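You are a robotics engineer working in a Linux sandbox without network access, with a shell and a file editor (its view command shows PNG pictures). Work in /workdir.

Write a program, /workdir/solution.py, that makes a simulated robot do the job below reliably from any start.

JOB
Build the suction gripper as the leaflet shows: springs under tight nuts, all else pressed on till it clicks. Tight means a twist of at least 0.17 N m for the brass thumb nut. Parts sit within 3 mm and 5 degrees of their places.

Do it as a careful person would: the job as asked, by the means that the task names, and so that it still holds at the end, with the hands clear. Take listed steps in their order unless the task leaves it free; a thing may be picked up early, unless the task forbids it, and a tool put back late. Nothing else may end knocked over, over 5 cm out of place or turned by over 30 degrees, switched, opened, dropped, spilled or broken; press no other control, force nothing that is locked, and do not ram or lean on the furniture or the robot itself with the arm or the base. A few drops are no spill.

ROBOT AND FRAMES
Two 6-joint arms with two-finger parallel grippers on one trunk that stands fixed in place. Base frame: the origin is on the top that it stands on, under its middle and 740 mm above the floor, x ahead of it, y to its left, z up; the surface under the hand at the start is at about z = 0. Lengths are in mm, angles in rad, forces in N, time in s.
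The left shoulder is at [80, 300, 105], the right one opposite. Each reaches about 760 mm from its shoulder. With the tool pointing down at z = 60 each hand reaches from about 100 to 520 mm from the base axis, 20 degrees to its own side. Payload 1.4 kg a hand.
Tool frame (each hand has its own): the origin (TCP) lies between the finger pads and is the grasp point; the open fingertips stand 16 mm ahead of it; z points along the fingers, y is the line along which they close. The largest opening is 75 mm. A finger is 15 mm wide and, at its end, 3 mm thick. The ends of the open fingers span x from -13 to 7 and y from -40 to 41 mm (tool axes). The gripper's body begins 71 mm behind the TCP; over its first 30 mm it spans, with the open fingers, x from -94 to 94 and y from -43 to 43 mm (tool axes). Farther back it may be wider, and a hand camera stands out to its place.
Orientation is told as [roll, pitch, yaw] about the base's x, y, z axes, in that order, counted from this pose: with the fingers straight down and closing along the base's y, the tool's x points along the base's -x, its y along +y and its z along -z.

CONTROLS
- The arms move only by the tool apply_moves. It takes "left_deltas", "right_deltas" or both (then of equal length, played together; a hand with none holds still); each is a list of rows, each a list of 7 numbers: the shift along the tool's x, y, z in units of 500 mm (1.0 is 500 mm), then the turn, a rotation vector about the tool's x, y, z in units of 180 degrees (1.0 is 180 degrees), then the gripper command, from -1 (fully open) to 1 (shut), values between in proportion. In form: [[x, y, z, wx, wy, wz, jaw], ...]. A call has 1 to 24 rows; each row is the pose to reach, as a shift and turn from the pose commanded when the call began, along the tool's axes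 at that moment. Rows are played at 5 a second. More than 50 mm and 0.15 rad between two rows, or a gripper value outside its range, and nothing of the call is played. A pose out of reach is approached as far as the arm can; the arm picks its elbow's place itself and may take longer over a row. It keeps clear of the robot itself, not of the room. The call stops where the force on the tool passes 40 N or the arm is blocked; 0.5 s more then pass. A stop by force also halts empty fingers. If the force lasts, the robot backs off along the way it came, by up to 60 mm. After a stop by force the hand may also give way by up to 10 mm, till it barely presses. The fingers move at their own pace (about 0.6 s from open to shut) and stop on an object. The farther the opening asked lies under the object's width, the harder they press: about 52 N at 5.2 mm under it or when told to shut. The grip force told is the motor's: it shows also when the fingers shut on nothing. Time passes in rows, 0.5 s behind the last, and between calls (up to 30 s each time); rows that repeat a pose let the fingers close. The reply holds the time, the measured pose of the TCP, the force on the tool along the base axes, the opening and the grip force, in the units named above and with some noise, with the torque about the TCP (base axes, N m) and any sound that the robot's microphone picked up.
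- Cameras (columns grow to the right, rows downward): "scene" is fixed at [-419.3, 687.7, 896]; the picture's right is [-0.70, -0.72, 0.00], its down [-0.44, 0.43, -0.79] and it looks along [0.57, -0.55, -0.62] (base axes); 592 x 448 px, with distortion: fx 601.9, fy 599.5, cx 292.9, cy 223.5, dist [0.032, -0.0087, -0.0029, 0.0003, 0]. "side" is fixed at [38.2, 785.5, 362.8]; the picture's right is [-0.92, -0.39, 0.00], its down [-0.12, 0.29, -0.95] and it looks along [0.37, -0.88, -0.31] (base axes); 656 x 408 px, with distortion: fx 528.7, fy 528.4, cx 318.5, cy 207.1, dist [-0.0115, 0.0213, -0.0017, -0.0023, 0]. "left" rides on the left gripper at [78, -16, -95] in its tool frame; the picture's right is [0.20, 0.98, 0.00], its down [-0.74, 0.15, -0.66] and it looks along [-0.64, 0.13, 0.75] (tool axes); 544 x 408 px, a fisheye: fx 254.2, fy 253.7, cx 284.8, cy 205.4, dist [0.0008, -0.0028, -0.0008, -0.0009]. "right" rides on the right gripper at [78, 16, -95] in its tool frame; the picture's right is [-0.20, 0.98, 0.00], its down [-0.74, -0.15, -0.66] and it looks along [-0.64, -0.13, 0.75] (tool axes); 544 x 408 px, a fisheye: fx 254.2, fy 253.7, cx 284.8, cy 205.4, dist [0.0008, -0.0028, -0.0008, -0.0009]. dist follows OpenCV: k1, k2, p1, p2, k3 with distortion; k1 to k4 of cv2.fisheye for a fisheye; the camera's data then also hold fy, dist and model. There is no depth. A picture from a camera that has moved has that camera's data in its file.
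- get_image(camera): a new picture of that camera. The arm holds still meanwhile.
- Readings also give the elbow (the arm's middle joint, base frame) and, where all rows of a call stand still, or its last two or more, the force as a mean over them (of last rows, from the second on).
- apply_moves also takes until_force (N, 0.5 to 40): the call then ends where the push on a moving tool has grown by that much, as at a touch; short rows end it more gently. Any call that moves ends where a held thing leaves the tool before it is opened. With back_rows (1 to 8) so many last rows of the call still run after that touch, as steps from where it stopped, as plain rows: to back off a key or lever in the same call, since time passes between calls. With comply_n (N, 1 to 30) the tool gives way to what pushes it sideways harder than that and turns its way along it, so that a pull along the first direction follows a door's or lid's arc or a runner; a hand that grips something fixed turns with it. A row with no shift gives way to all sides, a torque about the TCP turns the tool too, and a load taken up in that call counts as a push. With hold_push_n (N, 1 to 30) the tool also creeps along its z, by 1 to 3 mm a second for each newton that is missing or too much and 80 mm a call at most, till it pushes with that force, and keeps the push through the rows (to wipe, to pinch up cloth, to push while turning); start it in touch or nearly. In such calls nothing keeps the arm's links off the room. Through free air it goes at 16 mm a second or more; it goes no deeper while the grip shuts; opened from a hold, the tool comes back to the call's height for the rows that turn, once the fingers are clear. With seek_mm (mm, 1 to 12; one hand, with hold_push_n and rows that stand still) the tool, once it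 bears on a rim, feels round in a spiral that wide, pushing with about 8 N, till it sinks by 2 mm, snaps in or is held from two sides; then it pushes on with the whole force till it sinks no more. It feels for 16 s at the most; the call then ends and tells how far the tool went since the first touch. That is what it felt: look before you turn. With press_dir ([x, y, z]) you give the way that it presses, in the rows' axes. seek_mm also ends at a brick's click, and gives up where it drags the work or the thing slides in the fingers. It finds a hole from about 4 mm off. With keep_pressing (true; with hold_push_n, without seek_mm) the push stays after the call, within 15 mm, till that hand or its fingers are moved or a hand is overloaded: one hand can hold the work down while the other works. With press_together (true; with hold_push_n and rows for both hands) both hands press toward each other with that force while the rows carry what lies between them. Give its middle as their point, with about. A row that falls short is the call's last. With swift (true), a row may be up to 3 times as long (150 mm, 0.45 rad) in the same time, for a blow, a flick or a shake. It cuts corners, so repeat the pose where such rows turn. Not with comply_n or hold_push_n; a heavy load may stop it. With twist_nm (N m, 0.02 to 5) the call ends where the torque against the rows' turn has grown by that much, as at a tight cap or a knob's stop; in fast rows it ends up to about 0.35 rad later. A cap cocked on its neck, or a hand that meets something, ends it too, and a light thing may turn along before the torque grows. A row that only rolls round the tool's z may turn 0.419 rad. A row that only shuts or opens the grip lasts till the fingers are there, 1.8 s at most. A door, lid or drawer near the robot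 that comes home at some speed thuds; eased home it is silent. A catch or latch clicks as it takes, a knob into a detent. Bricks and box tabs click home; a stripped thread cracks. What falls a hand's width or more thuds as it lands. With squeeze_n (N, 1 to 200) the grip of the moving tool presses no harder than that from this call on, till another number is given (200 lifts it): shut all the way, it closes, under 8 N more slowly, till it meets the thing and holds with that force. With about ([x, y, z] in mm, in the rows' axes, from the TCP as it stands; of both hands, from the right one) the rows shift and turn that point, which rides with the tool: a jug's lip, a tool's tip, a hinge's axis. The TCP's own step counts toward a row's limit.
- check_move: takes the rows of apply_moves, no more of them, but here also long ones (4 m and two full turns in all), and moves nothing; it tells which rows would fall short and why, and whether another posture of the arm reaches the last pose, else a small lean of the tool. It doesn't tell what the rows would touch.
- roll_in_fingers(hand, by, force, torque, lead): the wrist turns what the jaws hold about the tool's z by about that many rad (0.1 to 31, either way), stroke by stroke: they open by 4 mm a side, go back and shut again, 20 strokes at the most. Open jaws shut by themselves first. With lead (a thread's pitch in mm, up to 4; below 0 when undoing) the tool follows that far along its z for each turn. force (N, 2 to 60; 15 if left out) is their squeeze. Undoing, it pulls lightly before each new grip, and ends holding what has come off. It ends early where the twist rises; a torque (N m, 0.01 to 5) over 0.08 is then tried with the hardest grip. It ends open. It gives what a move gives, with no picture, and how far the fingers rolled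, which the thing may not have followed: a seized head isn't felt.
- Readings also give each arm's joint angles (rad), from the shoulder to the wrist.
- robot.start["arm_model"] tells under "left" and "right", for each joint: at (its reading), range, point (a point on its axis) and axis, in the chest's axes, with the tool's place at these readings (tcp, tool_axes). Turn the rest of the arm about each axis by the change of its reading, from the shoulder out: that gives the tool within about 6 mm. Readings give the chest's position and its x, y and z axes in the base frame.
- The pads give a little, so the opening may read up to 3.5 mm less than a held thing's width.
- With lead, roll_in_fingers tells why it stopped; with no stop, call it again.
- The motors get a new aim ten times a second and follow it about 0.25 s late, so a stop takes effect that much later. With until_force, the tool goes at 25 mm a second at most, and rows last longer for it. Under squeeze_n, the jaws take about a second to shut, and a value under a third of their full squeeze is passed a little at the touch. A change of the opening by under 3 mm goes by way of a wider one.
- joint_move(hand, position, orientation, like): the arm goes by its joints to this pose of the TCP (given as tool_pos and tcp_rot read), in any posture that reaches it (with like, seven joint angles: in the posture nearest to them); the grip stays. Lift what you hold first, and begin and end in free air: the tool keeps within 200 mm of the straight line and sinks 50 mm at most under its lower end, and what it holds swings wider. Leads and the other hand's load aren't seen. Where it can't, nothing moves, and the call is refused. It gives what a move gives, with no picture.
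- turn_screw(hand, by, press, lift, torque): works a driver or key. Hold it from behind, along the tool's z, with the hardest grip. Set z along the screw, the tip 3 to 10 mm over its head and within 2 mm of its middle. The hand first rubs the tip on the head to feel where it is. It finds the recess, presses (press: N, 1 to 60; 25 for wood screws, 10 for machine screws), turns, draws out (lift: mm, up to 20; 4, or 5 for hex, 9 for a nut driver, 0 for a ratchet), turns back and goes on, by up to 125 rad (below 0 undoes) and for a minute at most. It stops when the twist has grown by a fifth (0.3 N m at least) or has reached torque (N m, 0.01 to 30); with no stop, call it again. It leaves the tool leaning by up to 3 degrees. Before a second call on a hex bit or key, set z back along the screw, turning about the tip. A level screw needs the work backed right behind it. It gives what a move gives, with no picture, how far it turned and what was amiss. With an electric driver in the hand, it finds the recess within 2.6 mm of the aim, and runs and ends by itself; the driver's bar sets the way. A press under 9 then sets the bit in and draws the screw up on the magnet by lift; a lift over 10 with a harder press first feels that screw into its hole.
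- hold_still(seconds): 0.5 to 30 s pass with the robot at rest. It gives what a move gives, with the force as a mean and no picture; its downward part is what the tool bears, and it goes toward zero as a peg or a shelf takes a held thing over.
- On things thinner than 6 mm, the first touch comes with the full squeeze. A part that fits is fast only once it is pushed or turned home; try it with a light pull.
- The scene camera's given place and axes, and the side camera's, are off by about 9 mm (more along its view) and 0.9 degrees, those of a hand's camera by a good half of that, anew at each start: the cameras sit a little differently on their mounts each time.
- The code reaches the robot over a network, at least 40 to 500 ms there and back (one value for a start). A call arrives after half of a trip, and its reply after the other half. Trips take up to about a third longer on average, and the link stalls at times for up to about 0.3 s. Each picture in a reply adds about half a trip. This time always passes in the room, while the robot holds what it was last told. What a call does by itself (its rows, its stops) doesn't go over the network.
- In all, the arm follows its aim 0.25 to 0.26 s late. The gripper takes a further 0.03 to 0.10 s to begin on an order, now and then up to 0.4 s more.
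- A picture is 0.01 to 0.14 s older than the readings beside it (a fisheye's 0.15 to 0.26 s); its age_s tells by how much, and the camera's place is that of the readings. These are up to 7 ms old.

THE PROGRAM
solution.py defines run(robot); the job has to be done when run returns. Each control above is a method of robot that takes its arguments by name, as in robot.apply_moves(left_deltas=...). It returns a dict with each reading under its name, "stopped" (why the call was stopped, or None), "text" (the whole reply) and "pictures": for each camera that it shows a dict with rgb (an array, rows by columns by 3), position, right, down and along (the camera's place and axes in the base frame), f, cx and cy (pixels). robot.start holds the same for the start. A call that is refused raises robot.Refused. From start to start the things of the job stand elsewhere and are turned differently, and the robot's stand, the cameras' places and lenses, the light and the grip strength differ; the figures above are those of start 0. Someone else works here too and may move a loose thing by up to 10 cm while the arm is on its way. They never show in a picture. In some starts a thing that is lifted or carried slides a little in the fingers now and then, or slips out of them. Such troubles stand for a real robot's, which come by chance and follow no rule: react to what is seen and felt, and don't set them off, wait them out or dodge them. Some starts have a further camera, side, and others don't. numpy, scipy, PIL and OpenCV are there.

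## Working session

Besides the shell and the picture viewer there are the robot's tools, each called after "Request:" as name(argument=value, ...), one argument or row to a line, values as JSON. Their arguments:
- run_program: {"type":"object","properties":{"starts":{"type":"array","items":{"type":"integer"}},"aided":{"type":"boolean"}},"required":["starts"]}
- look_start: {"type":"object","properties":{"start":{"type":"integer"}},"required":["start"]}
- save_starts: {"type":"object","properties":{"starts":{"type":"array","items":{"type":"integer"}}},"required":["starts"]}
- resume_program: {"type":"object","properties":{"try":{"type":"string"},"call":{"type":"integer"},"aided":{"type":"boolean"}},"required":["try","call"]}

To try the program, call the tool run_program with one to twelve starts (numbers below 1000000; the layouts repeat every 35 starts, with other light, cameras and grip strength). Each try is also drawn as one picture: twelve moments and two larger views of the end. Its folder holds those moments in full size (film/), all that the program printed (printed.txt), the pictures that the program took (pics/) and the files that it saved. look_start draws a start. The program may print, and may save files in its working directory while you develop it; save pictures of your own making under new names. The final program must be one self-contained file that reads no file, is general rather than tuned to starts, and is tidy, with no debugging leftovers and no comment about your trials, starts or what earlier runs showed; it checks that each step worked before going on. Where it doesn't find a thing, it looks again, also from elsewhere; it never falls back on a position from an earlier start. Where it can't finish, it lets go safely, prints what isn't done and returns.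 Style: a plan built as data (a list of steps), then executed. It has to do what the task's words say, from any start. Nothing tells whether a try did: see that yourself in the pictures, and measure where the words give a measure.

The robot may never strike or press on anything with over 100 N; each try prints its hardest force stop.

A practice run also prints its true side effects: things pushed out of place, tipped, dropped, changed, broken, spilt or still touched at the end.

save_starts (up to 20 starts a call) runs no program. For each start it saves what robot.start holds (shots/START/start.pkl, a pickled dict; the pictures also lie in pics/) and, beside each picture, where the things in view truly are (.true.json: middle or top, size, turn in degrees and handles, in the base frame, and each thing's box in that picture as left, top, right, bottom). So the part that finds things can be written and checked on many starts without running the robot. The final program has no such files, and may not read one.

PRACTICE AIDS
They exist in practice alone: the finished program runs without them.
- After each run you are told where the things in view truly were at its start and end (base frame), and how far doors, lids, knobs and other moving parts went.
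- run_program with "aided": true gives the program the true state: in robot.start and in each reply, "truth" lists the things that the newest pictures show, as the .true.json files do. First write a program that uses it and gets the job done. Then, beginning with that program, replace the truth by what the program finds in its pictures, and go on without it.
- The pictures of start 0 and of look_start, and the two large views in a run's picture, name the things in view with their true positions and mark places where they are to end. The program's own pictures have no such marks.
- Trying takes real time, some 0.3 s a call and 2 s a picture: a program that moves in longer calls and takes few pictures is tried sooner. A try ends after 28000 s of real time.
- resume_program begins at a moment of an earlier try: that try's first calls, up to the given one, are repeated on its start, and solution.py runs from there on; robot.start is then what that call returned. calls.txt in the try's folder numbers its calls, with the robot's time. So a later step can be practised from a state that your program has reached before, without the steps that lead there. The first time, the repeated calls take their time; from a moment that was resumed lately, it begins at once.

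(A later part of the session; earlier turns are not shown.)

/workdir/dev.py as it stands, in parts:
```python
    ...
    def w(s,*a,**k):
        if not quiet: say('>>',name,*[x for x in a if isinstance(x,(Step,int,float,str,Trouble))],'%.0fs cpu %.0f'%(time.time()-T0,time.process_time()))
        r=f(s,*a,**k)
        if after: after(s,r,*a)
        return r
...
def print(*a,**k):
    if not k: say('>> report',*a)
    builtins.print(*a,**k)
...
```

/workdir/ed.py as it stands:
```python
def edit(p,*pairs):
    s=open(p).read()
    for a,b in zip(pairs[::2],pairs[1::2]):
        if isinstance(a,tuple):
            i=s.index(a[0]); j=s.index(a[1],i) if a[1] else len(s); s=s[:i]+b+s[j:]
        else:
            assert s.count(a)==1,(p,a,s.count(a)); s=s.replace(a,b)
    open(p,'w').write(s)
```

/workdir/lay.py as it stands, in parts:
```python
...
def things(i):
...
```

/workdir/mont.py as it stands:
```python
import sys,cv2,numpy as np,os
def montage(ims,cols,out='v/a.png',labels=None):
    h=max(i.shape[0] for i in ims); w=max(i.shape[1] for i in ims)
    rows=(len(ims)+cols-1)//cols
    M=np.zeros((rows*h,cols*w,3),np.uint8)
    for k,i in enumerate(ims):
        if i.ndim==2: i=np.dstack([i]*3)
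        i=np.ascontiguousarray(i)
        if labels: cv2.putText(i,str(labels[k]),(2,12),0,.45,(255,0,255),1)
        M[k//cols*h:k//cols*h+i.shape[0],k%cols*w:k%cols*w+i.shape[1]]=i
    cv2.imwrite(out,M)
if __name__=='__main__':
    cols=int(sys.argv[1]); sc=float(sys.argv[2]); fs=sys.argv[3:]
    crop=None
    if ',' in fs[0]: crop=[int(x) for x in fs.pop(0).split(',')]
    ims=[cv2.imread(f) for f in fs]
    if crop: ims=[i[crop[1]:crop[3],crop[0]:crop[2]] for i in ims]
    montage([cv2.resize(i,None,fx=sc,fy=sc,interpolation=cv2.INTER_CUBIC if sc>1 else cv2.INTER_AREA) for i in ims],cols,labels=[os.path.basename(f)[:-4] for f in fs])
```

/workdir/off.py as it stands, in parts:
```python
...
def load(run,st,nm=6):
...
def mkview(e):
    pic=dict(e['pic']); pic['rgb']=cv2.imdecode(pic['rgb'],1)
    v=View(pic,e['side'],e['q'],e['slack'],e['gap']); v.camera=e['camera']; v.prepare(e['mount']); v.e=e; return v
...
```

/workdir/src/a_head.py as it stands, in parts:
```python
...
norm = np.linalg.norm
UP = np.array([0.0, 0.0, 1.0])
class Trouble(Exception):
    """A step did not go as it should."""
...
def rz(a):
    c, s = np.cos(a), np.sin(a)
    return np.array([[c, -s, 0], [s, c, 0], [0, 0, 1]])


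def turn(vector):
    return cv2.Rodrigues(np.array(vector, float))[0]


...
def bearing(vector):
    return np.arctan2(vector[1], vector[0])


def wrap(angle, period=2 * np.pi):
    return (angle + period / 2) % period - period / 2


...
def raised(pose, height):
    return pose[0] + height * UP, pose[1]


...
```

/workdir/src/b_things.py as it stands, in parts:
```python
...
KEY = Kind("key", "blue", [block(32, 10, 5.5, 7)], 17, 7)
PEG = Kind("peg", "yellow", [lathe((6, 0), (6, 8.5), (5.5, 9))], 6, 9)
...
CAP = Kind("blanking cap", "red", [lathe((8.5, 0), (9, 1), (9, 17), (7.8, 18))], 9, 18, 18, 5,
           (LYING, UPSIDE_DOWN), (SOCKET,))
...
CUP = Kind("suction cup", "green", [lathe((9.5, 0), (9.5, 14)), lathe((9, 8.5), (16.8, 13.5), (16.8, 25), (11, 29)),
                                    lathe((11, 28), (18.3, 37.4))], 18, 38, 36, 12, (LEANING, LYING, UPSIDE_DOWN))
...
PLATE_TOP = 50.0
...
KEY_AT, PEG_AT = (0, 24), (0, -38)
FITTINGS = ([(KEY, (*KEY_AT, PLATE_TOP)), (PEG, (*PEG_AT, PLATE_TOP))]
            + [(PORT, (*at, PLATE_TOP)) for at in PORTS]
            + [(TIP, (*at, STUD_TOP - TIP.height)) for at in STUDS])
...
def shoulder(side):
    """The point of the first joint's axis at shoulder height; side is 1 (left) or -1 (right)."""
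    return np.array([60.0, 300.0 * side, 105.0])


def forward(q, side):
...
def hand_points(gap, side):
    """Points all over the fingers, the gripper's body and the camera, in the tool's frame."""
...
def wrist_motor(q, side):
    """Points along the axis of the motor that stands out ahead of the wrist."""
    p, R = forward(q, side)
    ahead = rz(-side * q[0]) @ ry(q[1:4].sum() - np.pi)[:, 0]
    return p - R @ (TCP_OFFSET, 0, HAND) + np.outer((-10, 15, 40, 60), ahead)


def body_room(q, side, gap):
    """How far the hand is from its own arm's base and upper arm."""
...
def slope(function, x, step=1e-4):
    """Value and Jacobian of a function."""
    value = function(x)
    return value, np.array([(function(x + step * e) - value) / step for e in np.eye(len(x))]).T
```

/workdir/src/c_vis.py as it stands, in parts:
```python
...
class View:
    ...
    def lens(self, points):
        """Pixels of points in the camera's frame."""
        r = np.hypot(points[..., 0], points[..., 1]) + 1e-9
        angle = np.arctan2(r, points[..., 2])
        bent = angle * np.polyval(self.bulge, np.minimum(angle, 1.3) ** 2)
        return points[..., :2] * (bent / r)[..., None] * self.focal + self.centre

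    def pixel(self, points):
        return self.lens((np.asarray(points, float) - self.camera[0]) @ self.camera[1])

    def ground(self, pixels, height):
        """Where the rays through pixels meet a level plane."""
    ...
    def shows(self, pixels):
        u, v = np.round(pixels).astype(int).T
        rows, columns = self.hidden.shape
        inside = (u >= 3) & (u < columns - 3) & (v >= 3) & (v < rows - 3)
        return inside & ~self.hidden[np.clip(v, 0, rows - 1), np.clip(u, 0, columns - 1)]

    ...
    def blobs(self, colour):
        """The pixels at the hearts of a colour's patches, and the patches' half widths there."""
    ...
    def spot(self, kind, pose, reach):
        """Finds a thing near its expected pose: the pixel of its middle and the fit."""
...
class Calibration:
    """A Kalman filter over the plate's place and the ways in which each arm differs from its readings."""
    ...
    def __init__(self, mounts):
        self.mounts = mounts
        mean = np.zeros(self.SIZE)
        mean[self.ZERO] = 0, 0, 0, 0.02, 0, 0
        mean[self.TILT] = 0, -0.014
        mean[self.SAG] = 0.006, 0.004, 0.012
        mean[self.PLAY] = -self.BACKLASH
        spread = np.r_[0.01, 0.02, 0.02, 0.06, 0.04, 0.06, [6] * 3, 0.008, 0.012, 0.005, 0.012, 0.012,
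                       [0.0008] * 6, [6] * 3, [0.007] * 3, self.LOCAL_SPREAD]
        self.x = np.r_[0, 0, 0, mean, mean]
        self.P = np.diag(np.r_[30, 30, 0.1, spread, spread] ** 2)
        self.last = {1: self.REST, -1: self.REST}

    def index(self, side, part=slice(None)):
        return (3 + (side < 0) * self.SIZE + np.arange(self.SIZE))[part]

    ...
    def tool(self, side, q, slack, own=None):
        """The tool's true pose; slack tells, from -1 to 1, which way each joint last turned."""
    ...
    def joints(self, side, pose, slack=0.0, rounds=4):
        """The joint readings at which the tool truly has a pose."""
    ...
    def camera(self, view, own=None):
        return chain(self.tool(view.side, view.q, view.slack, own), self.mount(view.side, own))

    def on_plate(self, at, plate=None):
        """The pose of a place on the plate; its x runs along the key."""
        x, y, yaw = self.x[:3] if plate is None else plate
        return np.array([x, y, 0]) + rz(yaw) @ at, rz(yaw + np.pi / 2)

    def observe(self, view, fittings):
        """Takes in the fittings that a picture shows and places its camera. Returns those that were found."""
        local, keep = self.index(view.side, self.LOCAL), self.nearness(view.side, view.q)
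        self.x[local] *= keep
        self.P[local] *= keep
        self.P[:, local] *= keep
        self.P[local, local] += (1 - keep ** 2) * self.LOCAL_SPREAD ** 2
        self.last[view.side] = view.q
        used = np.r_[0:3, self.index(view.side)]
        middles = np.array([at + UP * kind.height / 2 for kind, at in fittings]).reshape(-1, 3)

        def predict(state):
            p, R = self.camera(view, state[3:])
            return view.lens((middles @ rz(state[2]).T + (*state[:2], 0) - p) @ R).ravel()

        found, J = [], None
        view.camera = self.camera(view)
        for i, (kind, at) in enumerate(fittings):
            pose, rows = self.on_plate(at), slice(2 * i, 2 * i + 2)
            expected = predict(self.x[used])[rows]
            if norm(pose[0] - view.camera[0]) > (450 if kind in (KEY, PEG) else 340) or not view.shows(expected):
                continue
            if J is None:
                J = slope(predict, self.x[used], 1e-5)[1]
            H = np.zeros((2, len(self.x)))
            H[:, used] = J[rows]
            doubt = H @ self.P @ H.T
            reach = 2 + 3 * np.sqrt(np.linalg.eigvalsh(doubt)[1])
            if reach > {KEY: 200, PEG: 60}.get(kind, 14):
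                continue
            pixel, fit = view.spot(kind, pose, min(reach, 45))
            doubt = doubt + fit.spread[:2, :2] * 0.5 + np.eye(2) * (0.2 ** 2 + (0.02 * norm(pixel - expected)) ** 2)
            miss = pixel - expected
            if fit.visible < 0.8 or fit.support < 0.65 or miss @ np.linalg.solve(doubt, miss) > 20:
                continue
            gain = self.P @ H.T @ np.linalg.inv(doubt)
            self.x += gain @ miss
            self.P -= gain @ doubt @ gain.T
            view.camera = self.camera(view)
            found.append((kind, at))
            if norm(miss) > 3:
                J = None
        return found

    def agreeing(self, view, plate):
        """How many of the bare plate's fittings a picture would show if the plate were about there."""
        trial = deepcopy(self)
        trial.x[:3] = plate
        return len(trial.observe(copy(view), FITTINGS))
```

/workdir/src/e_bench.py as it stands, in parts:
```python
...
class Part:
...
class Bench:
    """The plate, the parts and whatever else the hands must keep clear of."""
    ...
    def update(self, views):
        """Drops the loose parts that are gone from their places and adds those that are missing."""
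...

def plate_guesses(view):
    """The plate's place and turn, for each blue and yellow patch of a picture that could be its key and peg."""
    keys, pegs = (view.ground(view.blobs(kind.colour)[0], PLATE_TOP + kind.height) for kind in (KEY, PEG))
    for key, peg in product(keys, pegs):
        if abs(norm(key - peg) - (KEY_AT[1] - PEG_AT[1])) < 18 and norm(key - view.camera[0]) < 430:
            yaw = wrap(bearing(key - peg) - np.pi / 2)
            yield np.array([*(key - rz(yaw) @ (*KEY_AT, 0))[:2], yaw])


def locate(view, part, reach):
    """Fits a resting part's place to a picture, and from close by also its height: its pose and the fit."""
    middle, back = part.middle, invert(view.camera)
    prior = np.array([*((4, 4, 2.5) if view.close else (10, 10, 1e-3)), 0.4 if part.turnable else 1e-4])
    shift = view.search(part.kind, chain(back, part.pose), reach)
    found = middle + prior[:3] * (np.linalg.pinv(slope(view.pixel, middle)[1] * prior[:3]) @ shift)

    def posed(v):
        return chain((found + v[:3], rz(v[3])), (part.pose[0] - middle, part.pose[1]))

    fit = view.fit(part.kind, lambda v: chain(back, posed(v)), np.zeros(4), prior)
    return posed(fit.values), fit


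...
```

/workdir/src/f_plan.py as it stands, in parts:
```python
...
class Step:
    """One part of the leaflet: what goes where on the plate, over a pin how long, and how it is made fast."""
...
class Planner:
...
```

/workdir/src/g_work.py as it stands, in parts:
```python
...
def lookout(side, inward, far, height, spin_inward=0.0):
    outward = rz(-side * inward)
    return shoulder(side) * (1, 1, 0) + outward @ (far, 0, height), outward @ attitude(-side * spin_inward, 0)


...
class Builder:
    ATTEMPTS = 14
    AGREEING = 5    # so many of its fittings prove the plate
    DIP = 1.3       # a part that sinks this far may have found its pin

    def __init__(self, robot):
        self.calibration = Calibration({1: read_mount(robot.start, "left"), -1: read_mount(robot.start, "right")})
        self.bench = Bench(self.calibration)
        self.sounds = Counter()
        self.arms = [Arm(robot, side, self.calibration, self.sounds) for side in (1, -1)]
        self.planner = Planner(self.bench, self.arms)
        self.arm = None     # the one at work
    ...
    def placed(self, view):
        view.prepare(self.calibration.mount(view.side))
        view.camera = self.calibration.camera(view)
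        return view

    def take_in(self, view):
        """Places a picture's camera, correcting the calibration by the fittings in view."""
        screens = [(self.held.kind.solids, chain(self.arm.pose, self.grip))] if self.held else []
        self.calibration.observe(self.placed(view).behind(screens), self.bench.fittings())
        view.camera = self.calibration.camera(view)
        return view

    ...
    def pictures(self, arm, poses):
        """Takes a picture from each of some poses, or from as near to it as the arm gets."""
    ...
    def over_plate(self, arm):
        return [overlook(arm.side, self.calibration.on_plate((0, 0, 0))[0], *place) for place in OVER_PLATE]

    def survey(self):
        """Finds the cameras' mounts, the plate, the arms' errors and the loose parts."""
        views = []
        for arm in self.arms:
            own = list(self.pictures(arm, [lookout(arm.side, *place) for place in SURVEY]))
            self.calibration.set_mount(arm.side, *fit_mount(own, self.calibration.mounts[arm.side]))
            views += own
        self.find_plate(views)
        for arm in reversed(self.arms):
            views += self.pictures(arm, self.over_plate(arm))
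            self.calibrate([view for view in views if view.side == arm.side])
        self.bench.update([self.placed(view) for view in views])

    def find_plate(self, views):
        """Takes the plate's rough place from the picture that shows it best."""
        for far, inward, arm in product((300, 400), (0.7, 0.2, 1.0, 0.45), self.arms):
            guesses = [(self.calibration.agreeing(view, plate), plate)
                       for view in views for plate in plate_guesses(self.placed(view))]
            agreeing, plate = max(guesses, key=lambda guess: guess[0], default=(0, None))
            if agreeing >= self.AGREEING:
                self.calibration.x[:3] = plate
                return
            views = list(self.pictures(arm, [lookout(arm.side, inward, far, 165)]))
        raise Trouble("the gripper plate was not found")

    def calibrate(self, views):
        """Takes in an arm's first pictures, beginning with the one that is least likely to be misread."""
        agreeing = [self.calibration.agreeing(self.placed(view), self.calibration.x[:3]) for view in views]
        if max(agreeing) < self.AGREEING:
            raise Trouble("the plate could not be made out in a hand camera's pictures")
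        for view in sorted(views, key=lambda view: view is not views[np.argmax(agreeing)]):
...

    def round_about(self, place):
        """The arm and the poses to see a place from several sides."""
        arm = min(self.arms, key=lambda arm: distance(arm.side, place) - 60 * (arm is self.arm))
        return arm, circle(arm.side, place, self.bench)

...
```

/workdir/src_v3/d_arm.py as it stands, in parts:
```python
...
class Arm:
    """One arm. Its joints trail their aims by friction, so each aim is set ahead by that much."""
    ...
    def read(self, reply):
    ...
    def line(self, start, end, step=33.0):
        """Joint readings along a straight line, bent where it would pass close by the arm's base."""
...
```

```bash
cd /workdir && grep -n "out of reach, app" runs/030_start31/out.txt | sed 's/.*\["left/left/' | cut -c1-300; sed -n '786,800p;885,925p' runs/030_start31/out.txt | grep -v SETTLE | sed 's/lag \[[^]]*\] //; s/ M \[[^]]*\]//' | cut -c1-170; cat > t42.py <<'E'
from off import *
E=pickle.load(open('runs/030_start31/views.pkl','rb')); ims=[];lab=[]
for n in (92,94,95):
    v=mkview(E[n]); im=v.rgb[...,::-1].copy(); print(v.q, v.camera[0])
    ims.append(im); lab.append(str(n))
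montage(ims,3,labels=lab)
E
timeout 100 python3 t42.py
```

```text
left hand out of reach, approached as far as the arm can: row 1 (row 1: the arm would meet the robot's body; short by 19.0 mm and 0.035 rad)"]
773:   before regain l 1055.3 p [ 119.6 -197.9   37. ] lag [ -7  44   0 -37   3 -13] F [-0.2 -1.7  1.5] M [0.04, 0.0, 0.0] gap 56.2 0.3  ['left hand out of reach, approached as far as the arm can: row 1 (row 1: the arm would meet the other arm; short by 23.0 mm and 0.052 rad)', 'stops so far: 1']
left hand out of reach, approached as far as the arm can: row 2 (row 2: the arm would meet the robot's body; short by 16.0 mm and 0.017 rad)", 'stops so far: 1']
916:   before regain l 1230.3 p [ 125.2 -203.1   71. ] lag [ 14  35  35 -37  23  19] F [ 2.  -0.2  0.9] M [0.05, -0.01, 0.0] gap 56.5 0.1  ['left hand out of reach, approached as far as the arm can: row 2 (row 2: the arm would meet the other arm; short by 12.0 mm and 0.017 rad)', 'stops so far: 1']
>> recover 1089s cpu 26
   follow7 l 1067.3 p [ 115.1 -199.   161.4] F [-0.3  3.7 -1.1] gap 56.2 0.0  ['stops so far: 1']
>> fetch suction cup at (45, 85) on the plate 1090s cpu 26
carry right suction cup [ 354.38 -364.72    0.  ] cost 2.5 lean 0.10 56 [160. -60.   0.] False
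>> pick 1093s cpu 29
   follow22 l 1077.3 p [251.7 458.8 174. ] F [-1.4 -0.5 -1.1] gap 56.2 0.0  ['stops so far: 1']
   before regain r 161.8 p [ 248.8 -462.5  172.4] F [-1.2  0.5 -1.2] gap 31.9 0.1  
   regain r 1078.2 p [ 253.9 -469.   171.8] F [ 1.5 -0.8  1.4] gap 31.9 0.0  ['stops so far: 1']
   follow12 r 1081.2 p [ 348.8 -364.    86.4] F [0.7 0.4 1.5] gap 55.9 0.1  ['stops so far: 1']
look 96 approach 0 [0. 0. 0.]
   follow3 r 1082.5 p [ 343.6 -357.4   60.3] F [0.8 0.3 0.6] gap 55.9 0.0  ['stops so far: 1']
   follow2 r 1083.4 p [ 344.4 -357.5   60. ] F [-1.9  0.5 -0.5] gap 55.9 0.1  ['stops so far: 1']
look 97 approach 0 [0. 0. 0.]
grip suction cup [ 0.02  0.27 30.77] tilt 0.1 true-est [ 0.76  0.61 -1.24] tilt 0 yaw -73.0
   follow6 r 1190.6 p [239.8   9.5 132.8] F [0.1 2.7 2.2] gap 34.1 34.3  ['stops so far: 1']
   push15 r 1194.2 p [239.9   9.7 131.1] F [0.1 1.5 5.1] gap 34.1 33.9  ['stops so far: 1']
push (3, 9, 2.2) from [-0.61 -0.5   8.66] off [-0.54 -0.36  6.99]
   follow6 r 1196.0 p [239.5   9.5 132.5] F [1.1 2.1 2.5] gap 34.1 33.9  ['stops so far: 1']
   push15 r 1199.6 p [239.6   9.4 130.6] F [0.4 1.  5.5] gap 34.1 34.1  ['stops so far: 1']
push (3, 9, 2.2) from [-0.91 -0.4   8.38] off [-0.81 -0.61  6.5 ]
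   push5 r 1201.1 p [240.2   9.4 127.7] F [ 0.1  0.4 11.4] gap 34.1 34.2  ['stops so far: 1']
push (9, 15) from [-0.81 -0.61  6.5 ] off [-0.34 -0.85  3.55]
   push15 r 1204.7 p [240.1   9.1 123.6] F [-1.   1.1 17.8] gap 34.1 34.0  ['heard: snap', 'stops so far: 1']
push (10, 18, 3.0) from [-0.34 -0.85  3.55] off [-0.4  -1.18 -0.56]
   releas1 r 1205.7 p [240.4   9.5 124.3] F [1.4 2.1 2.7] gap 34.1 33.9  ['stops so far: 1']
   set_op2 r 1206.6 p [240.    9.  123.6] F [0.9 1.4 0.8] gap 49.1 0.0  ['stops so far: 1']
   follow4 r 1208.0 p [239.4   9.4 160.1] F [-1.9 -2.2 -1.6] gap 49.1 0.0  ['stops so far: 1']
DONE suction cup at (-45, -85) on the plate {'snap': 8}
found suction cup [ 116. -207.   20.] axis [0. 0. 1.] True true-est [-0.04  2.12 -1.27] tilt 0 yaw 79.0
>> fetch suction cup at (45, -85) on the plate 1190s cpu 32
carry right suction cup [ 115.87 -207.36    1.27] cost 2.4 lean -0.30 56 [333.28  15.32  94.  ] True
>> pick 1190s cpu 33
>> report Trying again, as a move of the right arm was refused: row 15 steps farther than a row can; nothing moved.
>> recover 1191s cpu 33
   follow2 r 1209.6 p [239.7   9.9 164.1] F [-0.1 -1.7 -1.1] gap 56.3 0.0  ['stops so far: 1']
found suction cup [ 116. -207.   20.] axis [0. 0. 1.] True true-est [-0.04  2.12 -1.27] tilt 0 yaw 79.0
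>> fetch suction cup at (45, -85) on the plate 1191s cpu 33
carry left suction cup [ 115.87 -207.36    1.27] cost 2.6 lean 0.50 56 [333.28  15.32  94.  ] True
>> pick 1193s cpu 35
   follow18 r 1217.9 p [ 251.  -460.1  174.3] F [-1.4  1.1 -1. ] gap 56.3 0.1  ['stops so far: 1']
   before regain l 1170.7 p [250.9 464.4 173.1] F [-1.1 -1.1 -1. ] gap 49.6 0.1  ['stops so far: 1']
   regain l 1218.7 p [253.8 467.  175.5] F [-0.1 -0.2  0.2] gap 49.6 0.1  ['stops so far: 1']
   follow37 l 1229.2 p [ 126.  -205.1   91.7] F [-0.2  1.8 -0.4] gap 56.5 0.2  ['stops so far: 1']
look 108 approach 0 [-0. -0. -0.]
   before regain l 1230.3 p [ 125.2 -203.1   71. ] F [ 2.  -0.2  0.9] gap 56.5 0.1  ['left hand out of reach, approached as far as the arm can: row 2 (row 2: the arm woul
   regain l 1231.1 p [ 125.8 -204.6   70.6] F [-0.4 -2.5  0.7] gap 56.5 0.1  ['stops so far: 1']
>> report Trying again, as the left arm was stopped: a pose was out of reach.
>> recover 1206s cpu 35
   follow8 l 1233.3 p [ 125.3 -200.5  162.8] F [ 1.6 -3.1  0.8] gap 56.5 0.0  ['stops so far: 1']
found suction cup [ 114. -208.   20.] axis [0. 0. 1.] True true-est [ 2.14  2.73 -1.27] tilt 0 yaw 79.0
>> fetch suction cup at (45, -85) on the plate 1207s cpu 35
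carry left suction cup [ 113.7  -207.98    1.27] cost 3.2 lean -0.30 56 [333.28  15.32  94.  ] True
>> pick 1211s cpu 38
   follow35 l 1247.2 p [ 117.7 -207.8   85.1] F [ 0.  -1.3  1.5] gap 56.5 0.1  ['stops so far: 1']
[ 1.43  0.8   0.85  1.13  1.42 -0.44] [135.59 -88.29 144.95]
[ 1.41  0.87  0.83  1.17  1.28 -0.85] [ 178.54 -106.75  115.98]
[ 1.45  0.62  1.18  0.85  1.57 -0.05] [ 88.56 -81.32 133.42]
```

View /workdir/v/a.png

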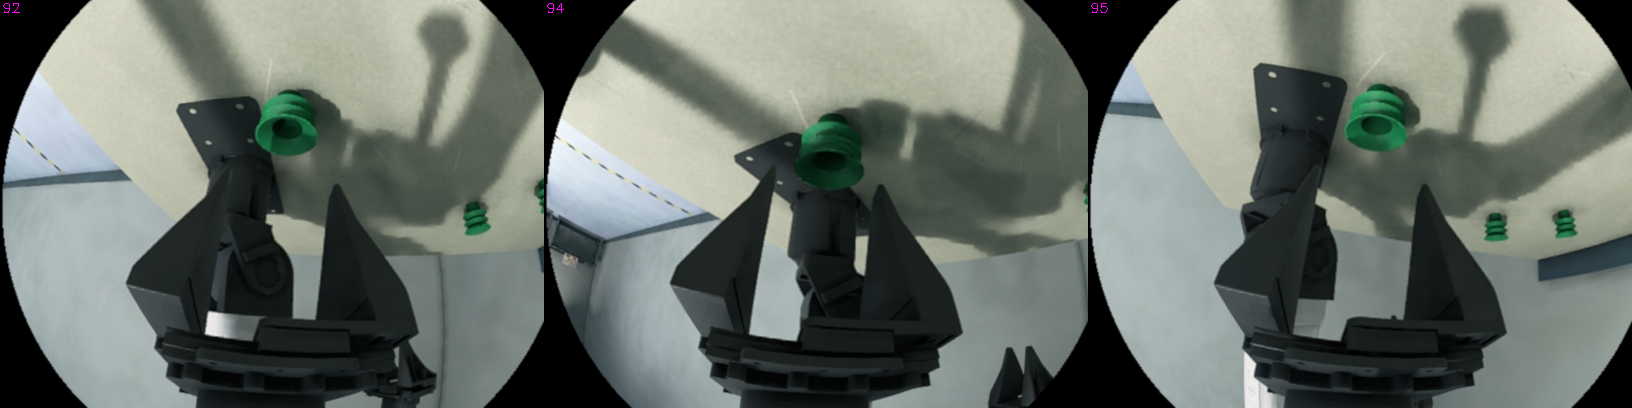

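View /workdir/runs/030_start31/film.png

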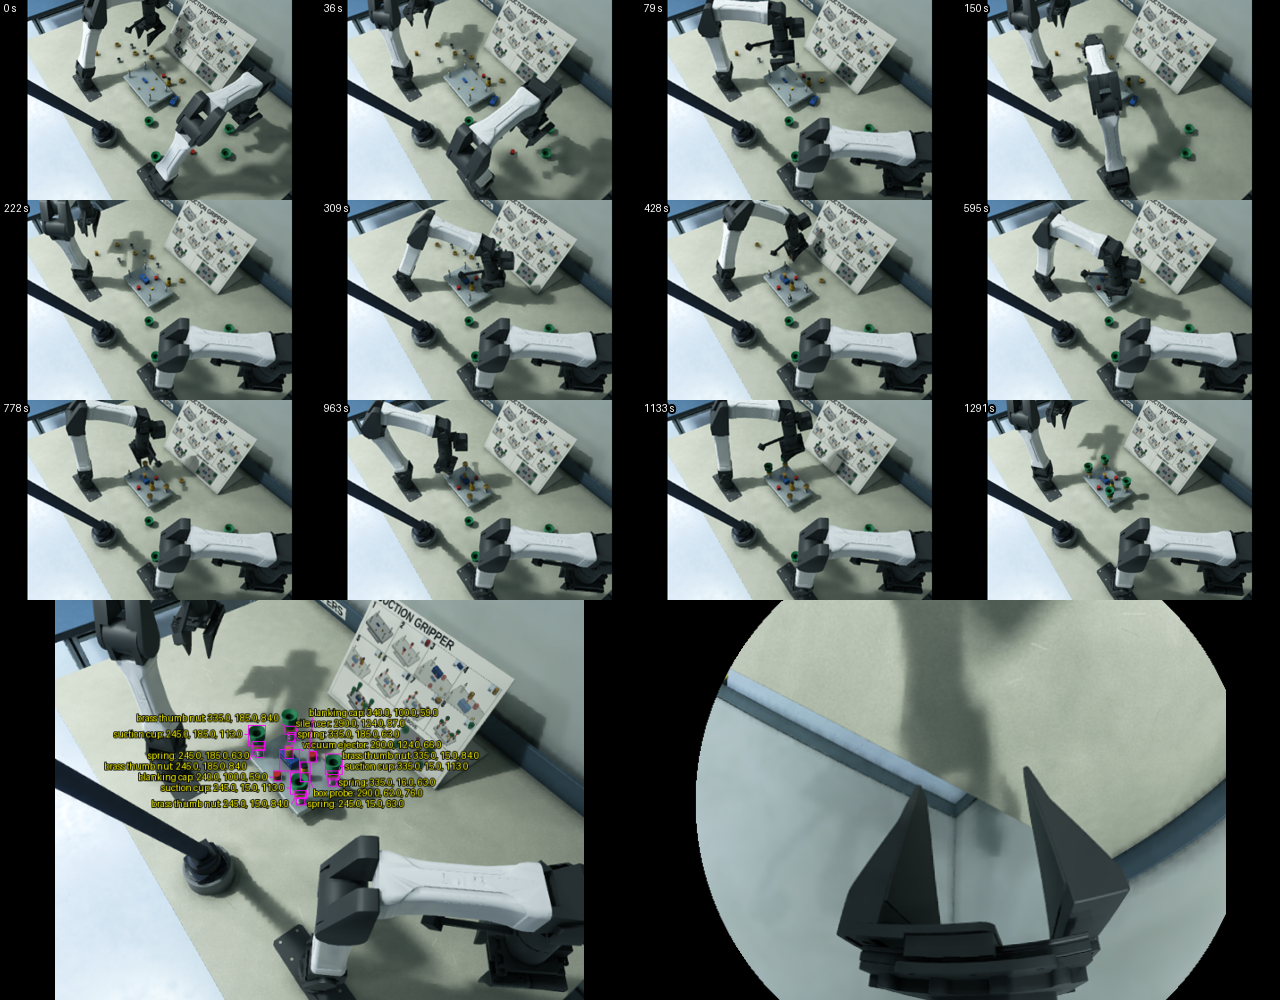

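```bash
cd /workdir && cat > e.py <<'E'
from ed import edit
edit('src/c_vis.py',
('    def observe(self, view, fittings):','        local, keep ='),'''    def expect(self, view, fittings):
        """The pixels at which a picture should show some fittings, and how they change with the filter's state."""
        used = np.r_[0:3, self.index(view.side)]
        middles = np.array([at + UP * kind.height / 2 for kind, at in fittings])

        def predict(state):
            p, R = self.camera(view, state[3:])
            return view.lens((middles @ rz(state[2]).T + (*state[:2], 0) - p) @ R).ravel()

        H = np.zeros((2 * len(fittings), len(self.x)))
        pixels, H[:, used] = slope(predict, self.x[used], 1e-5)
        return pixels, H

    def observe(self, view, fittings):
        """Takes in the fittings that a picture shows and places its camera. Returns those that were found."""
''',
('''        used = np.r_[0:3, self.index(view.side)]
        middles = np.array([at + UP * kind.height / 2 for kind, at in fittings]).reshape''','            doubt = H @ self.P @ H.T'),
'''        found, view.camera = [], self.camera(view)
        for kind, at in fittings:
            pose = self.on_plate(at)
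            too_far = norm(pose[0] - view.camera[0]) > (450 if kind in (KEY, PEG) else 340)
            if too_far or not view.shows(view.pixel(pose[0] + UP * kind.height / 2)):
                continue
            expected, H = self.expect(view, [(kind, at)])
''',
'{KEY: 200, PEG: 60}','{KEY: 45, PEG: 30}',
'view.spot(kind, pose, min(reach, 45))','view.spot(kind, pose, reach)')
s=open('src/c_vis.py').read()
s=s[:s.index('            if norm(miss) > 3:')]+'''        return found

    def anchor(self, view, pixels, plate):
        """Takes two pixels for about where the key and the peg are, starting from the plate's place that they suggest."""
        prior, self.x = self.x, np.r_[plate, self.x[3:]]
        for _ in range(4):
            expected, H = self.expect(view, FITTINGS[:2])
            doubt = H @ self.P @ H.T + 5 ** 2 * np.eye(4)
            gain = self.P @ H.T @ np.linalg.inv(doubt)
            self.x = prior + gain @ (np.ravel(pixels) - expected + H @ (self.x - prior))
        self.P -= gain @ doubt @ gain.T

    def lock_on(self, views):
        """Anchors the filter to the reading of some pictures that most fittings agree with. Returns its picture."""
        most, best = 4, None
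        for view in views:
            for pixels, plate in plate_guesses(view):
                trial = deepcopy(self)
                trial.anchor(view, pixels, plate)
                agreeing = len(trial.observe(copy(view), FITTINGS))
                if agreeing > most:
                    most, best = agreeing, (view, pixels, plate)
        if best:
            self.anchor(*best)
        return best and best[0]


def plate_guesses(view):
    """Pairs of a blue and a yellow patch that could be the key and the peg, each with the plate's place and turn."""
    for pixels in product(view.blobs(KEY.colour)[0], view.blobs(PEG.colour)[0]):
        key, peg = view.ground(pixels, PLATE_TOP + KEY.height)
        if abs(norm(key - peg) - (KEY_AT[1] - PEG_AT[1])) < 16 and norm(key - view.camera[0]) < 430:
            yaw = wrap(bearing(key - peg) - np.pi / 2)
            yield pixels, (*(key - rz(yaw) @ (*KEY_AT, 0))[:2], yaw)


'''
open('src/c_vis.py','w').write(s)
edit('src/c_vis.py','np.r_[30, 30, 0.1, spread','np.r_[500, 500, 2, spread')
edit('src/e_bench.py',('def plate_guesses(view):','def locate('),'')
edit('src/g_work.py',
('        self.find_plate(views)','    def round_about'),'''        self.find_plate(views)
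        for arm in reversed(self.arms):
            views += map(self.placed, self.pictures(arm, self.over_plate(arm)))
            self.calibrate([view for view in views if view.side == arm.side])
        self.bench.update([self.placed(view) for view in views])

    def find_plate(self, views):
        """Finds the plate's rough place, in some pictures or else in further ones."""
        for far, inward, arm in product((300, 400), (0.7, 0.2, 1.0, 0.45), self.arms):
            if self.calibration.lock_on(map(self.placed, views)):
                return
            views = self.pictures(arm, [lookout(arm.side, inward, far, 165)])
        raise Trouble("the gripper plate was not found")

    def calibrate(self, views):
        """Takes in an arm's first pictures, beginning with the one that shows the plate best."""
        best = self.calibration.lock_on(views)
        if not best:
            raise Trouble("the plate could not be made out in a hand camera's pictures")
        for view in sorted(views, key=lambda view: view is not best):
            self.take_in(view)

''',
'''    AGREEING = 5    # so many of its fittings prove the plate
''','',
'''    DIP = 1.3       #''','''    DIP = 1.3    #''')
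E
python3 e.py && tail -c 200 src_v3/c_vis.py | od -c | tail -3; time (timeout 500 python3 t43.py 029 1 1.3 > /tmp/a.txt &  timeout 500 python3 t43.py 030 2 1.3; wait; cat /tmp/a.txt) | cut -c1-102
```

```text
0000260  \n                                   r   e   t   u   r   n    
0000300   f   o   u   n   d  \n  \n  \n
0000310
030_start22 700703006777804340077677 [-3.77 -6.12  1.2 ] [ 7.06  3.39 -7.27] [-7.12 -3.3  -8.29]
030_start30 806544007578705611007667 [-0.7   0.19  0.23] [ 4.35 -5.41  9.09] [-4.26  3.33  8.28]
030_start31 800100067878803447006687 [ 0.27 -1.44  0.19] [-5.49 -5.    9.85] [-4.49 -2.5  -5.45]
030_start32 800000000058806220085657 [-5.3  -7.87 -0.65] [8.04 3.28 6.75] [ 0.69 -4.69 -4.31]
030_start33 804724007678806220087687 [0.76 0.06 0.4 ] [-4.87  4.1  10.78] [3.98 2.37 7.67]
TROUBLE generator raised StopIteration
030_start34 80434400677 [-3.   -0.66  0.52] [1.15 0.   0.  ] [-2.69  3.44  7.28]
030_start36 806723006777706120086746 [-2.69  0.07  0.29] [ -3.54   3.48 -15.12] [-0.4   4.18 -8.71]
030_start38 805712007676806514007578 [-2.23 -1.44  0.58] [ 4.45  4.3  -8.4 ] [-5.74  1.42  7.31]
030_start41 806220066678807423007588 [-1.17  0.23 -0.2 ] [ 7.75 -3.63 -8.01] [-2.25  2.79 -4.71]
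030_start44 704020066757806413007768 [-1.21  0.42  0.78] [-4.73 -3.93 -9.36] [9.65 5.69 3.85]
030_start47 805522007678806732006667 [ 0.57  0.63 -0.72] [ 7.14 -1.65 -7.71] [ 6.3  -3.42 -8.99]
030_start50 800756008778803200086766 [-1.19  0.55  0.04] [ 6.68 -3.95 11.77] [-1.43  3.04 -2.54]
029_start18 804120076877807413007578 [-0.61  0.06  0.23] [-1.18  3.01  6.82] [ 7.28 -2.76  4.81]
029_start19 705622006757805434006578 [-1.25  0.    0.  ] [ 6.48 -4.02 -6.02] [-2.58 -4.09 -5.11]
029_start20 805713007676806513007577 [-1.31  0.19  0.32] [-4.2   2.08  6.94] [4.74 3.33 8.38]
029_start21 804220076768807723007578 [-2.95 -0.18 -0.  ] [ 9.2   4.89 -8.48] [ 5.37  3.83 -5.93]
029_start22 700430076777804340077677 [-1.17  0.62 -0.09] [-1.22  3.17 -7.61] [ 0.73  4.16 -9.03]
029_start23 806444006678804400007867 [-0.59 -0.27  0.32] [ 1.97  3.7  -7.66] [-1.38 -5.85 -8.04]
TROUBLE generator raised StopIteration
029_start24 804434006778 [-0.56 -0.08 -0.4 ] [1.15 0.   0.  ] [-3.54 -3.41 -6.11]
TROUBLE generator raised StopIteration
029_start25 805344006777 [-2.5  -0.56 -0.1 ] [1.15 0.   0.  ] [ -4.26  -5.56 -10.83]
029_start26 804622007565807524006567 [-0.62  0.34  0.12] [-1.81  2.48 -9.16] [ 9.18 -2.3  -8.75]
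TROUBLE generator raised StopIteration
029_start27 70313620775 [-1.61  2.54  0.27] [1.15 0.   0.  ] [-2.3   3.6   8.51]
029_start28 805625007777806220086676 [-1.04  0.43 -0.01] [ 7.56 -3.8  -6.13] [-4.21 -2.99  8.47]
029_start29 806434008667804400004777 [-1.41  0.77  0.04] [-7.18 -1.35 -9.63] [6.21 2.55 8.1 ]
real	2m16.531s
user	4m19.979s
sys	0m4.039s
```

```bash
cd /workdir && cat > e.py <<'E'
from ed import edit
edit('src/g_work.py','key=lambda view: view is not best','key=lambda view: norm(view.q - best.q)')
E
python3 e.py; cat t14.py; grep -n "carry\|follow35\|follow37" runs/030_start31/out.txt | tail -8 | cut -c1-200
```

```text
from off import *
K={k.name:k for k in KIT}
class Rb: pass
rng=np.random.default_rng(int(sys.argv[1]))
for st in range(int(sys.argv[2]),int(sys.argv[3])):
    r=Rb(); r.start=pickle.load(open(f'shots/{st}/start.pkl','rb')); cal=Calibration({}); cal.x[:2]=devplates.devplate(lay.things(st))
    for s in(1,-1): cal.x[cal.index(s)[3]]=rng.uniform(-.085,.085)
    b=Bench(cal); arms=[Arm(r,s,cal,Counter()) for s in(1,-1)]; pl=Planner(b,arms)
    b.parts=[Part(K[t['name']],(np.array([*t['centre'][:2],0.]),rz(np.radians(t['yaw'])))) for t in lay.things(st)]
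    out=[]; t0=time.time()
    for step in leaflet_steps(b):
        for k in range(3):
            if not b.loose(step.kind): break
            c=pl.best(step,b.loose(step.kind))
            if not c: out.append('NONE:%s%s'%(step.kind.name,[b.from_plate(p.pose[0]) for p in b.loose(step.kind)])); break
            lean=np.arcsin(-c.grasp[1][2,0])
            out.append('%s%s%.0f'%('' if c.final else '>',c.arm.name[0],lean*10)+('(%.1f %s)'%(c.cost,b.from_plate(c.part.pose[0])[:2]) if c.cost>(2.5 if c.final else 5) else ''))
            c.part.pose=c.goal; c.part.relays+=1
            if c.final: c.part.seat=step.seat; break
    print(st,'%.0fs'%(time.time()-t0),' '.join(out),flush=True)
789:carry right suction cup [ 354.38 -364.72    0.  ] cost 2.5 lean 0.10 56 [160. -60.   0.] False
818:carry left suction cup [160. -60.   0.] cost 0.0 lean 0.10 56 [333.51 185.43  94.  ] True
865:carry right suction cup [ 439.62 -288.25    0.  ] cost 0.1 lean 0.20 56 [243.21  15.52  94.  ] True
902:carry right suction cup [ 115.87 -207.36    1.27] cost 2.4 lean -0.30 56 [333.28  15.32  94.  ] True
909:carry left suction cup [ 115.87 -207.36    1.27] cost 2.6 lean 0.50 56 [333.28  15.32  94.  ] True
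914:   follow37 l 1229.2 p [ 126.  -205.1   91.7] lag [ 10  13  20  -2  17 -13] F [-0.2  1.8 -0.4] M [-0.01, 0.03, 0.05] gap 56.5 0.2  ['stops so far: 1']
923:carry left suction cup [ 113.7  -207.98    1.27] cost 3.2 lean -0.30 56 [333.28  15.32  94.  ] True
925:   follow35 l 1247.2 p [ 117.7 -207.8   85.1] lag [ 9 28 -5 -1 21 16] F [ 0.  -1.3  1.5] M [0.01, 0.08, -0.01] gap 56.5 0.1  ['stops so far: 1']
```

```bash
cd /workdir && cat > t44.py <<'E'
from off import *
class Rb: pass
r=Rb(); r.start=pickle.load(open('shots/31/start.pkl','rb')); cal=Calibration({}); cal.x[:2]=290,100
b=Bench(cal); arms=[Arm(r,s,cal,Counter()) for s in(1,-1)]; pl=Planner(b,arms)
def audit(arm,start,pose,gap,h=178):
    up,over=(raised(e,max(h-e[0][2],0)) for e in (start,pose))
    path=arm.line(start,up,22)+arm.line(up,over,36)+arm.line(over,pose,25)
    jump=max(abs(a-c).max() for a,c in zip(path,path[1:]))
    fine=[a+(c-a)*s for a,c in zip(path,path[1:]) for s in (0,.25,.5,.75)]+path[-1:]
    room=min(body_room(q,arm.side,gap) for q in fine)
    return 'jump %.2f room %.0f end %.0f'%(jump,room,norm(cal.tool(arm.side,path[-1],0)[0]-pose[0])),path
if __name__=='__main__':
  for kind,step in ((CUP,Step(CUP,(45,-85,94),8,'click')),(CAP,Step(CAP,(50,0,50),8,'click'))):
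    for xy in [(116,-207),(146,-421),(130,-230),(150,-250),(160,-300),(140,-370),(110,-420),(90,-170),(86,109),(100,30),(80,-60),(175,-300)]:
        b.parts=[Part(kind,(np.array([*xy,0.]),np.eye(3)))]; o=[]; pl.failed=[]
        for k in range(2):
            c=pl.best(step,b.parts)
            if not c: o.append('NONE'); break
            q=c.arm.joints(c.grasp)
            t,path=audit(c.arm,lookout(c.arm.side,0.8,330,165),c.grasp,c.opening)
            o.append('%s c%.1f lean %.2f q0 %.2f spin %.2f %s'%(c.arm.name[0],c.cost,np.arcsin(-c.grasp[1][2,0]),q[0],q[5],t)); pl.failed+=[c.grasp]*3
        print(kind.name[-3:],xy,' | '.join(o),flush=True)
E
timeout 500 python3 t44.py; python3 - <<'E'
import sys; sys.path.insert(0,'/workdir')
import os; os.chdir('/workdir')
import lay, numpy as np
L=[]
for st in range(35):
    for t in lay.things(st):
        c=np.array(t['centre'][:2]); d=min(np.hypot(*(c-(60,s*300))) for s in(1,-1))
        if d<150 or np.hypot(*c)<150: L.append((round(d),round(np.hypot(*c)),st,t['name'][-6:],tuple(c.round().astype(int).tolist())))
print(sorted(L))
E
```

```text
cup (116, -207) l c1.3 lean 0.40 q0 1.44 spin -0.38 jump 0.22 room 66 end 0 | l c1.4 lean 0.40 q0 1.42 spin -0.79 jump 0.17 room 51 end 0
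cup (146, -421) r c0.2 lean 0.20 q0 -0.99 spin 0.55 jump 0.15 room 12 end 0 | r c0.2 lean 0.20 q0 -0.95 spin -0.78 jump 0.29 room 6 end 0
cup (130, -230) l c2.2 lean 0.50 q0 1.39 spin -0.58 jump 0.22 room 52 end 0 | l c2.4 lean 0.50 q0 1.36 spin -1.02 jump 0.20 room 61 end 0
cup (150, -250) r c2.3 lean -0.30 q0 0.13 spin 0.40 jump 1.76 room -41 end 0 | l c3.2 lean 0.60 q0 1.34 spin -0.57 jump 0.16 room 55 end 0
cup (160, -300) r c3.3 lean -0.30 q0 -0.40 spin 0.39 jump 1.91 room -49 end 0 | l c5.8 lean 0.80 q0 1.30 spin -0.52 jump 0.17 room 61 end 0
cup (140, -370) r c2.1 lean -0.15 q0 -1.05 spin 0.47 jump 0.29 room 3 end 0 | r c3.7 lean -0.45 q0 -1.16 spin 0.33 jump 1.31 room -36 end 0
cup (110, -420) r c0.2 lean 0.20 q0 -1.23 spin 0.73 jump 0.16 room 6 end 0 | r c0.8 lean 0.20 q0 -1.24 spin 1.53 jump 0.17 room 4 end 0
cup (90, -170) r c0.2 lean 0.20 q0 1.35 spin 0.60 jump 0.16 room 10 end 0 | r c0.3 lean 0.20 q0 1.40 spin -0.93 jump 0.11 room 4 end 0
cup (86, 109) l c0.1 lean 0.20 q0 1.45 spin 0.21 jump 0.16 room 9 end 0 | r c0.1 lean 0.20 q0 1.52 spin -0.18 jump 0.14 room 80 end 0
cup (100, 30) r c2.0 lean -0.15 q0 1.26 spin 1.81 jump 0.17 room 84 end 0 | l c2.9 lean 0.60 q0 1.20 spin -1.15 jump 0.10 room 77 end 0
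cup (80, -60) l c1.6 lean -0.00 q0 1.41 spin 1.49 jump 0.20 room 84 end 0 | r c2.6 lean 0.60 q0 1.26 spin -0.94 jump 0.10 room 67 end 0
cup (175, -300) r c1.4 lean -0.15 q0 -0.30 spin 0.49 jump 0.29 room 11 end 0 | r c3.1 lean -0.30 q0 -0.54 spin 0.64 jump 1.80 room -69 end 0
cap (116, -207) l c1.8 lean 0.40 q0 1.44 spin -0.38 jump 0.21 room 71 end 0 | r c1.9 lean -0.15 q0 0.74 spin 0.50 jump 0.27 room 9 end 0
cap (146, -421) r c1.1 lean 0.30 q0 -0.92 spin 0.61 jump 0.14 room 11 end 0 | r c1.2 lean 0.30 q0 -0.89 spin 1.04 jump 0.12 room 10 end 0
cap (130, -230) l c2.8 lean 0.50 q0 1.39 spin -0.58 jump 0.22 room 52 end 0 | l c2.9 lean 0.50 q0 1.36 spin -1.02 jump 0.17 room 66 end 0
cap (150, -250) r c2.4 lean -0.15 q0 0.19 spin 0.48 jump 2.27 room -33 end 0 | l c3.3 lean 0.50 q0 1.35 spin -0.79 jump 0.19 room 67 end 0
cap (160, -300) r c3.1 lean -0.30 q0 -0.50 spin 0.49 jump 1.82 room -56 end 0 | l c6.3 lean 0.70 q0 1.32 spin -0.55 jump 0.23 room 68 end 0
cap (140, -370) r c2.8 lean -0.30 q0 -1.21 spin 0.50 jump 1.80 room -56 end 0 | r c4.9 lean -0.00 q0 -0.98 spin 0.54 jump 0.19 room 1 end 0
cap (110, -420) r c1.3 lean 0.30 q0 -1.30 spin -1.53 jump 0.38 room 6 end 0 | r c1.3 lean 0.30 q0 -1.10 spin 1.47 jump 0.13 room 4 end 0
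cap (90, -170) l c0.5 lean 0.10 q0 1.48 spin 0.77 jump 0.14 room 68 end 0 | l c0.6 lean 0.10 q0 1.47 spin 1.16 jump 0.14 room 81 end 0
cap (86, 109) l c0.2 lean 0.10 q0 1.43 spin 0.19 jump 0.16 room 19 end 0 | l c0.2 lean 0.10 q0 1.39 spin 0.55 jump 0.15 room 52 end 0
cap (100, 30) l c2.0 lean -0.30 q0 1.33 spin 0.29 jump 0.09 room 75 end 0 | r c2.4 lean -0.15 q0 1.26 spin 1.81 jump 0.17 room 84 end 0
cap (80, -60) l c0.7 lean -0.00 q0 1.41 spin 1.49 jump 0.20 room 84 end 0 | l c2.4 lean -0.30 q0 1.26 spin 1.54 jump 0.18 room 83 end 0
cap (175, -300) r c1.9 lean -0.15 q0 -0.30 spin 0.49 jump 0.29 room 10 end 0 | r c2.9 lean -0.30 q0 -0.54 spin 0.64 jump 1.77 room -70 end 0
[(106, 248, 13, 'ng cap', (124, -215)), (110, 237, 31, 'on cup', (118, -206)), (128, 377, 26, 'mb nut', (185, 328)), (133, 395, 3, 'spring', (183, 350)), (137, 232, 17, 'lencer', (138, 187)), (137, 345, 2, 'lencer', (196, 284)), (138, 436, 7, 'on cup', (140, -413)), (142, 350, 14, 'mb nut', (201, 286)), (143, 289, 9, 'lencer', (182, 225)), (147, 270, 32, 'mb nut', (174, 207)), (148, 446, 22, 'on cup', (146, -421)), (149, 216, 26, 'jector', (133, 170)), (150, 291, 14, 'mb nut', (188, 222)), (193, 139, 15, 'lencer', (86, 109)), (242, 123, 7, 'spring', (106, -62)), (244, 134, 19, 'on cup', (118, -63)), (257, 140, 29, 'spring', (130, -53)), (281, 147, 22, 'mb nut', (143, -32)), (292, 143, 27, 'spring', (142, -20))]
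```

```bash
cd /workdir && cat > t45.py <<'E'
from off import *
M=pickle.load(open('runs/030_start31/moves.pkl','rb'))
for m in M:
    if m['side']==1:
        p,R=forward(m['q'],1)
        if p[1]<-180:
            pts=hand_points(round(m['gap']),1)@R.T+p; d=np.hypot(*(pts-shoulder(-1))[:,:2].T); w=wrist_motor(m['q'],1); dw=np.hypot(*(w-shoulder(-1))[:,:2].T)
            print(m['t'],p.round(),m['q'][[0,5]],'hand %.0f'%d.min(),pts[d.argmin()].round(),'motor %.0f'%(dw.min()-32),w[dw.argmin()].round(),'mast %.0f'%np.hypot(*pts[:,:2].T).min())
E
timeout 100 python3 t45.py
```

```text
1041.7 [ 125. -202.   92.] [ 1.43 -0.44] hand 53 [  73. -249.  190.] motor 69 [ 136. -234.  283.] mast 151
1043.0 [ 124. -197.   65.] [ 1.43 -0.44] hand 56 [  72. -245.  162.] motor 70 [ 135. -232.  256.] mast 148
1046.7 [ 128. -205.  164.] [ 1.42 -0.44] hand 59 [  75. -243.  265.] motor 79 [ 137. -220.  358.] mast 150
1050.4 [ 125. -203.   88.] [ 1.41 -0.85] hand 54 [  94. -259.  186.] motor 72 [ 146. -242.  274.] mast 178
1051.5 [ 126. -203.   60.] [ 1.41 -0.85] hand 55 [  96. -259.  159.] motor 73 [ 148. -243.  246.] mast 180
1052.5 [ 126. -206.   63.] [ 1.41 -0.85] hand 54 [  96. -260.  163.] motor 73 [ 148. -243.  250.] mast 179
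1054.5 [ 127. -202.   40.] [ 1.41 -0.85] hand 58 [  97. -256.  140.] motor 77 [ 150. -238.  227.] mast 178
1058.6 [ 128. -202.  166.] [ 1.4  -0.86] hand 67 [ 108. -253.  272.] motor 91 [ 148. -214.  355.] mast 166
1063.3 [ 122. -198.   91.] [ 1.45 -0.05] hand 51 [  76. -252.  195.] motor 77 [ 122. -210.  287.] mast 102
1067.3 [ 123. -199.  164.] [ 1.45 -0.05] hand 51 [  77. -252.  268.] motor 79 [ 123. -209.  359.] mast 103
1229.2 [ 132. -207.   94.] [ 1.35 -1.31] hand 57 [ 105. -266.  202.] motor 102 [ 178. -237.  272.] mast 186
1233.3 [ 132. -203.  166.] [ 1.35 -1.31] hand 72 [ 104. -243.  282.] motor 119 [ 175. -202.  347.] mast 157
1247.2 [ 121. -207.   87.] [1.28 1.78] hand 38 [  77. -266.  190.] motor 145 [ 218. -220.  237.] mast 188
1248.3 [ 120. -205.   61.] [1.28 1.79] hand 38 [  76. -265.  163.] motor 144 [ 216. -219.  212.] mast 186
1249.3 [ 121. -207.   66.] [1.28 1.79] hand 38 [  76. -266.  168.] motor 144 [ 216. -219.  217.] mast 188
1251.2 [ 121. -206.   36.] [1.28 1.78] hand 39 [  76. -265.  138.] motor 145 [ 217. -218.  186.] mast 187
1253.9 [ 121. -206.   35.] [1.28 1.78] hand 39 [  77. -265.  138.] motor 145 [ 217. -219.  186.] mast 191
1255.8 [ 121. -205.   67.] [1.28 1.78] hand 39 [  78. -265.  169.] motor 146 [ 218. -218.  217.] mast 191
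```

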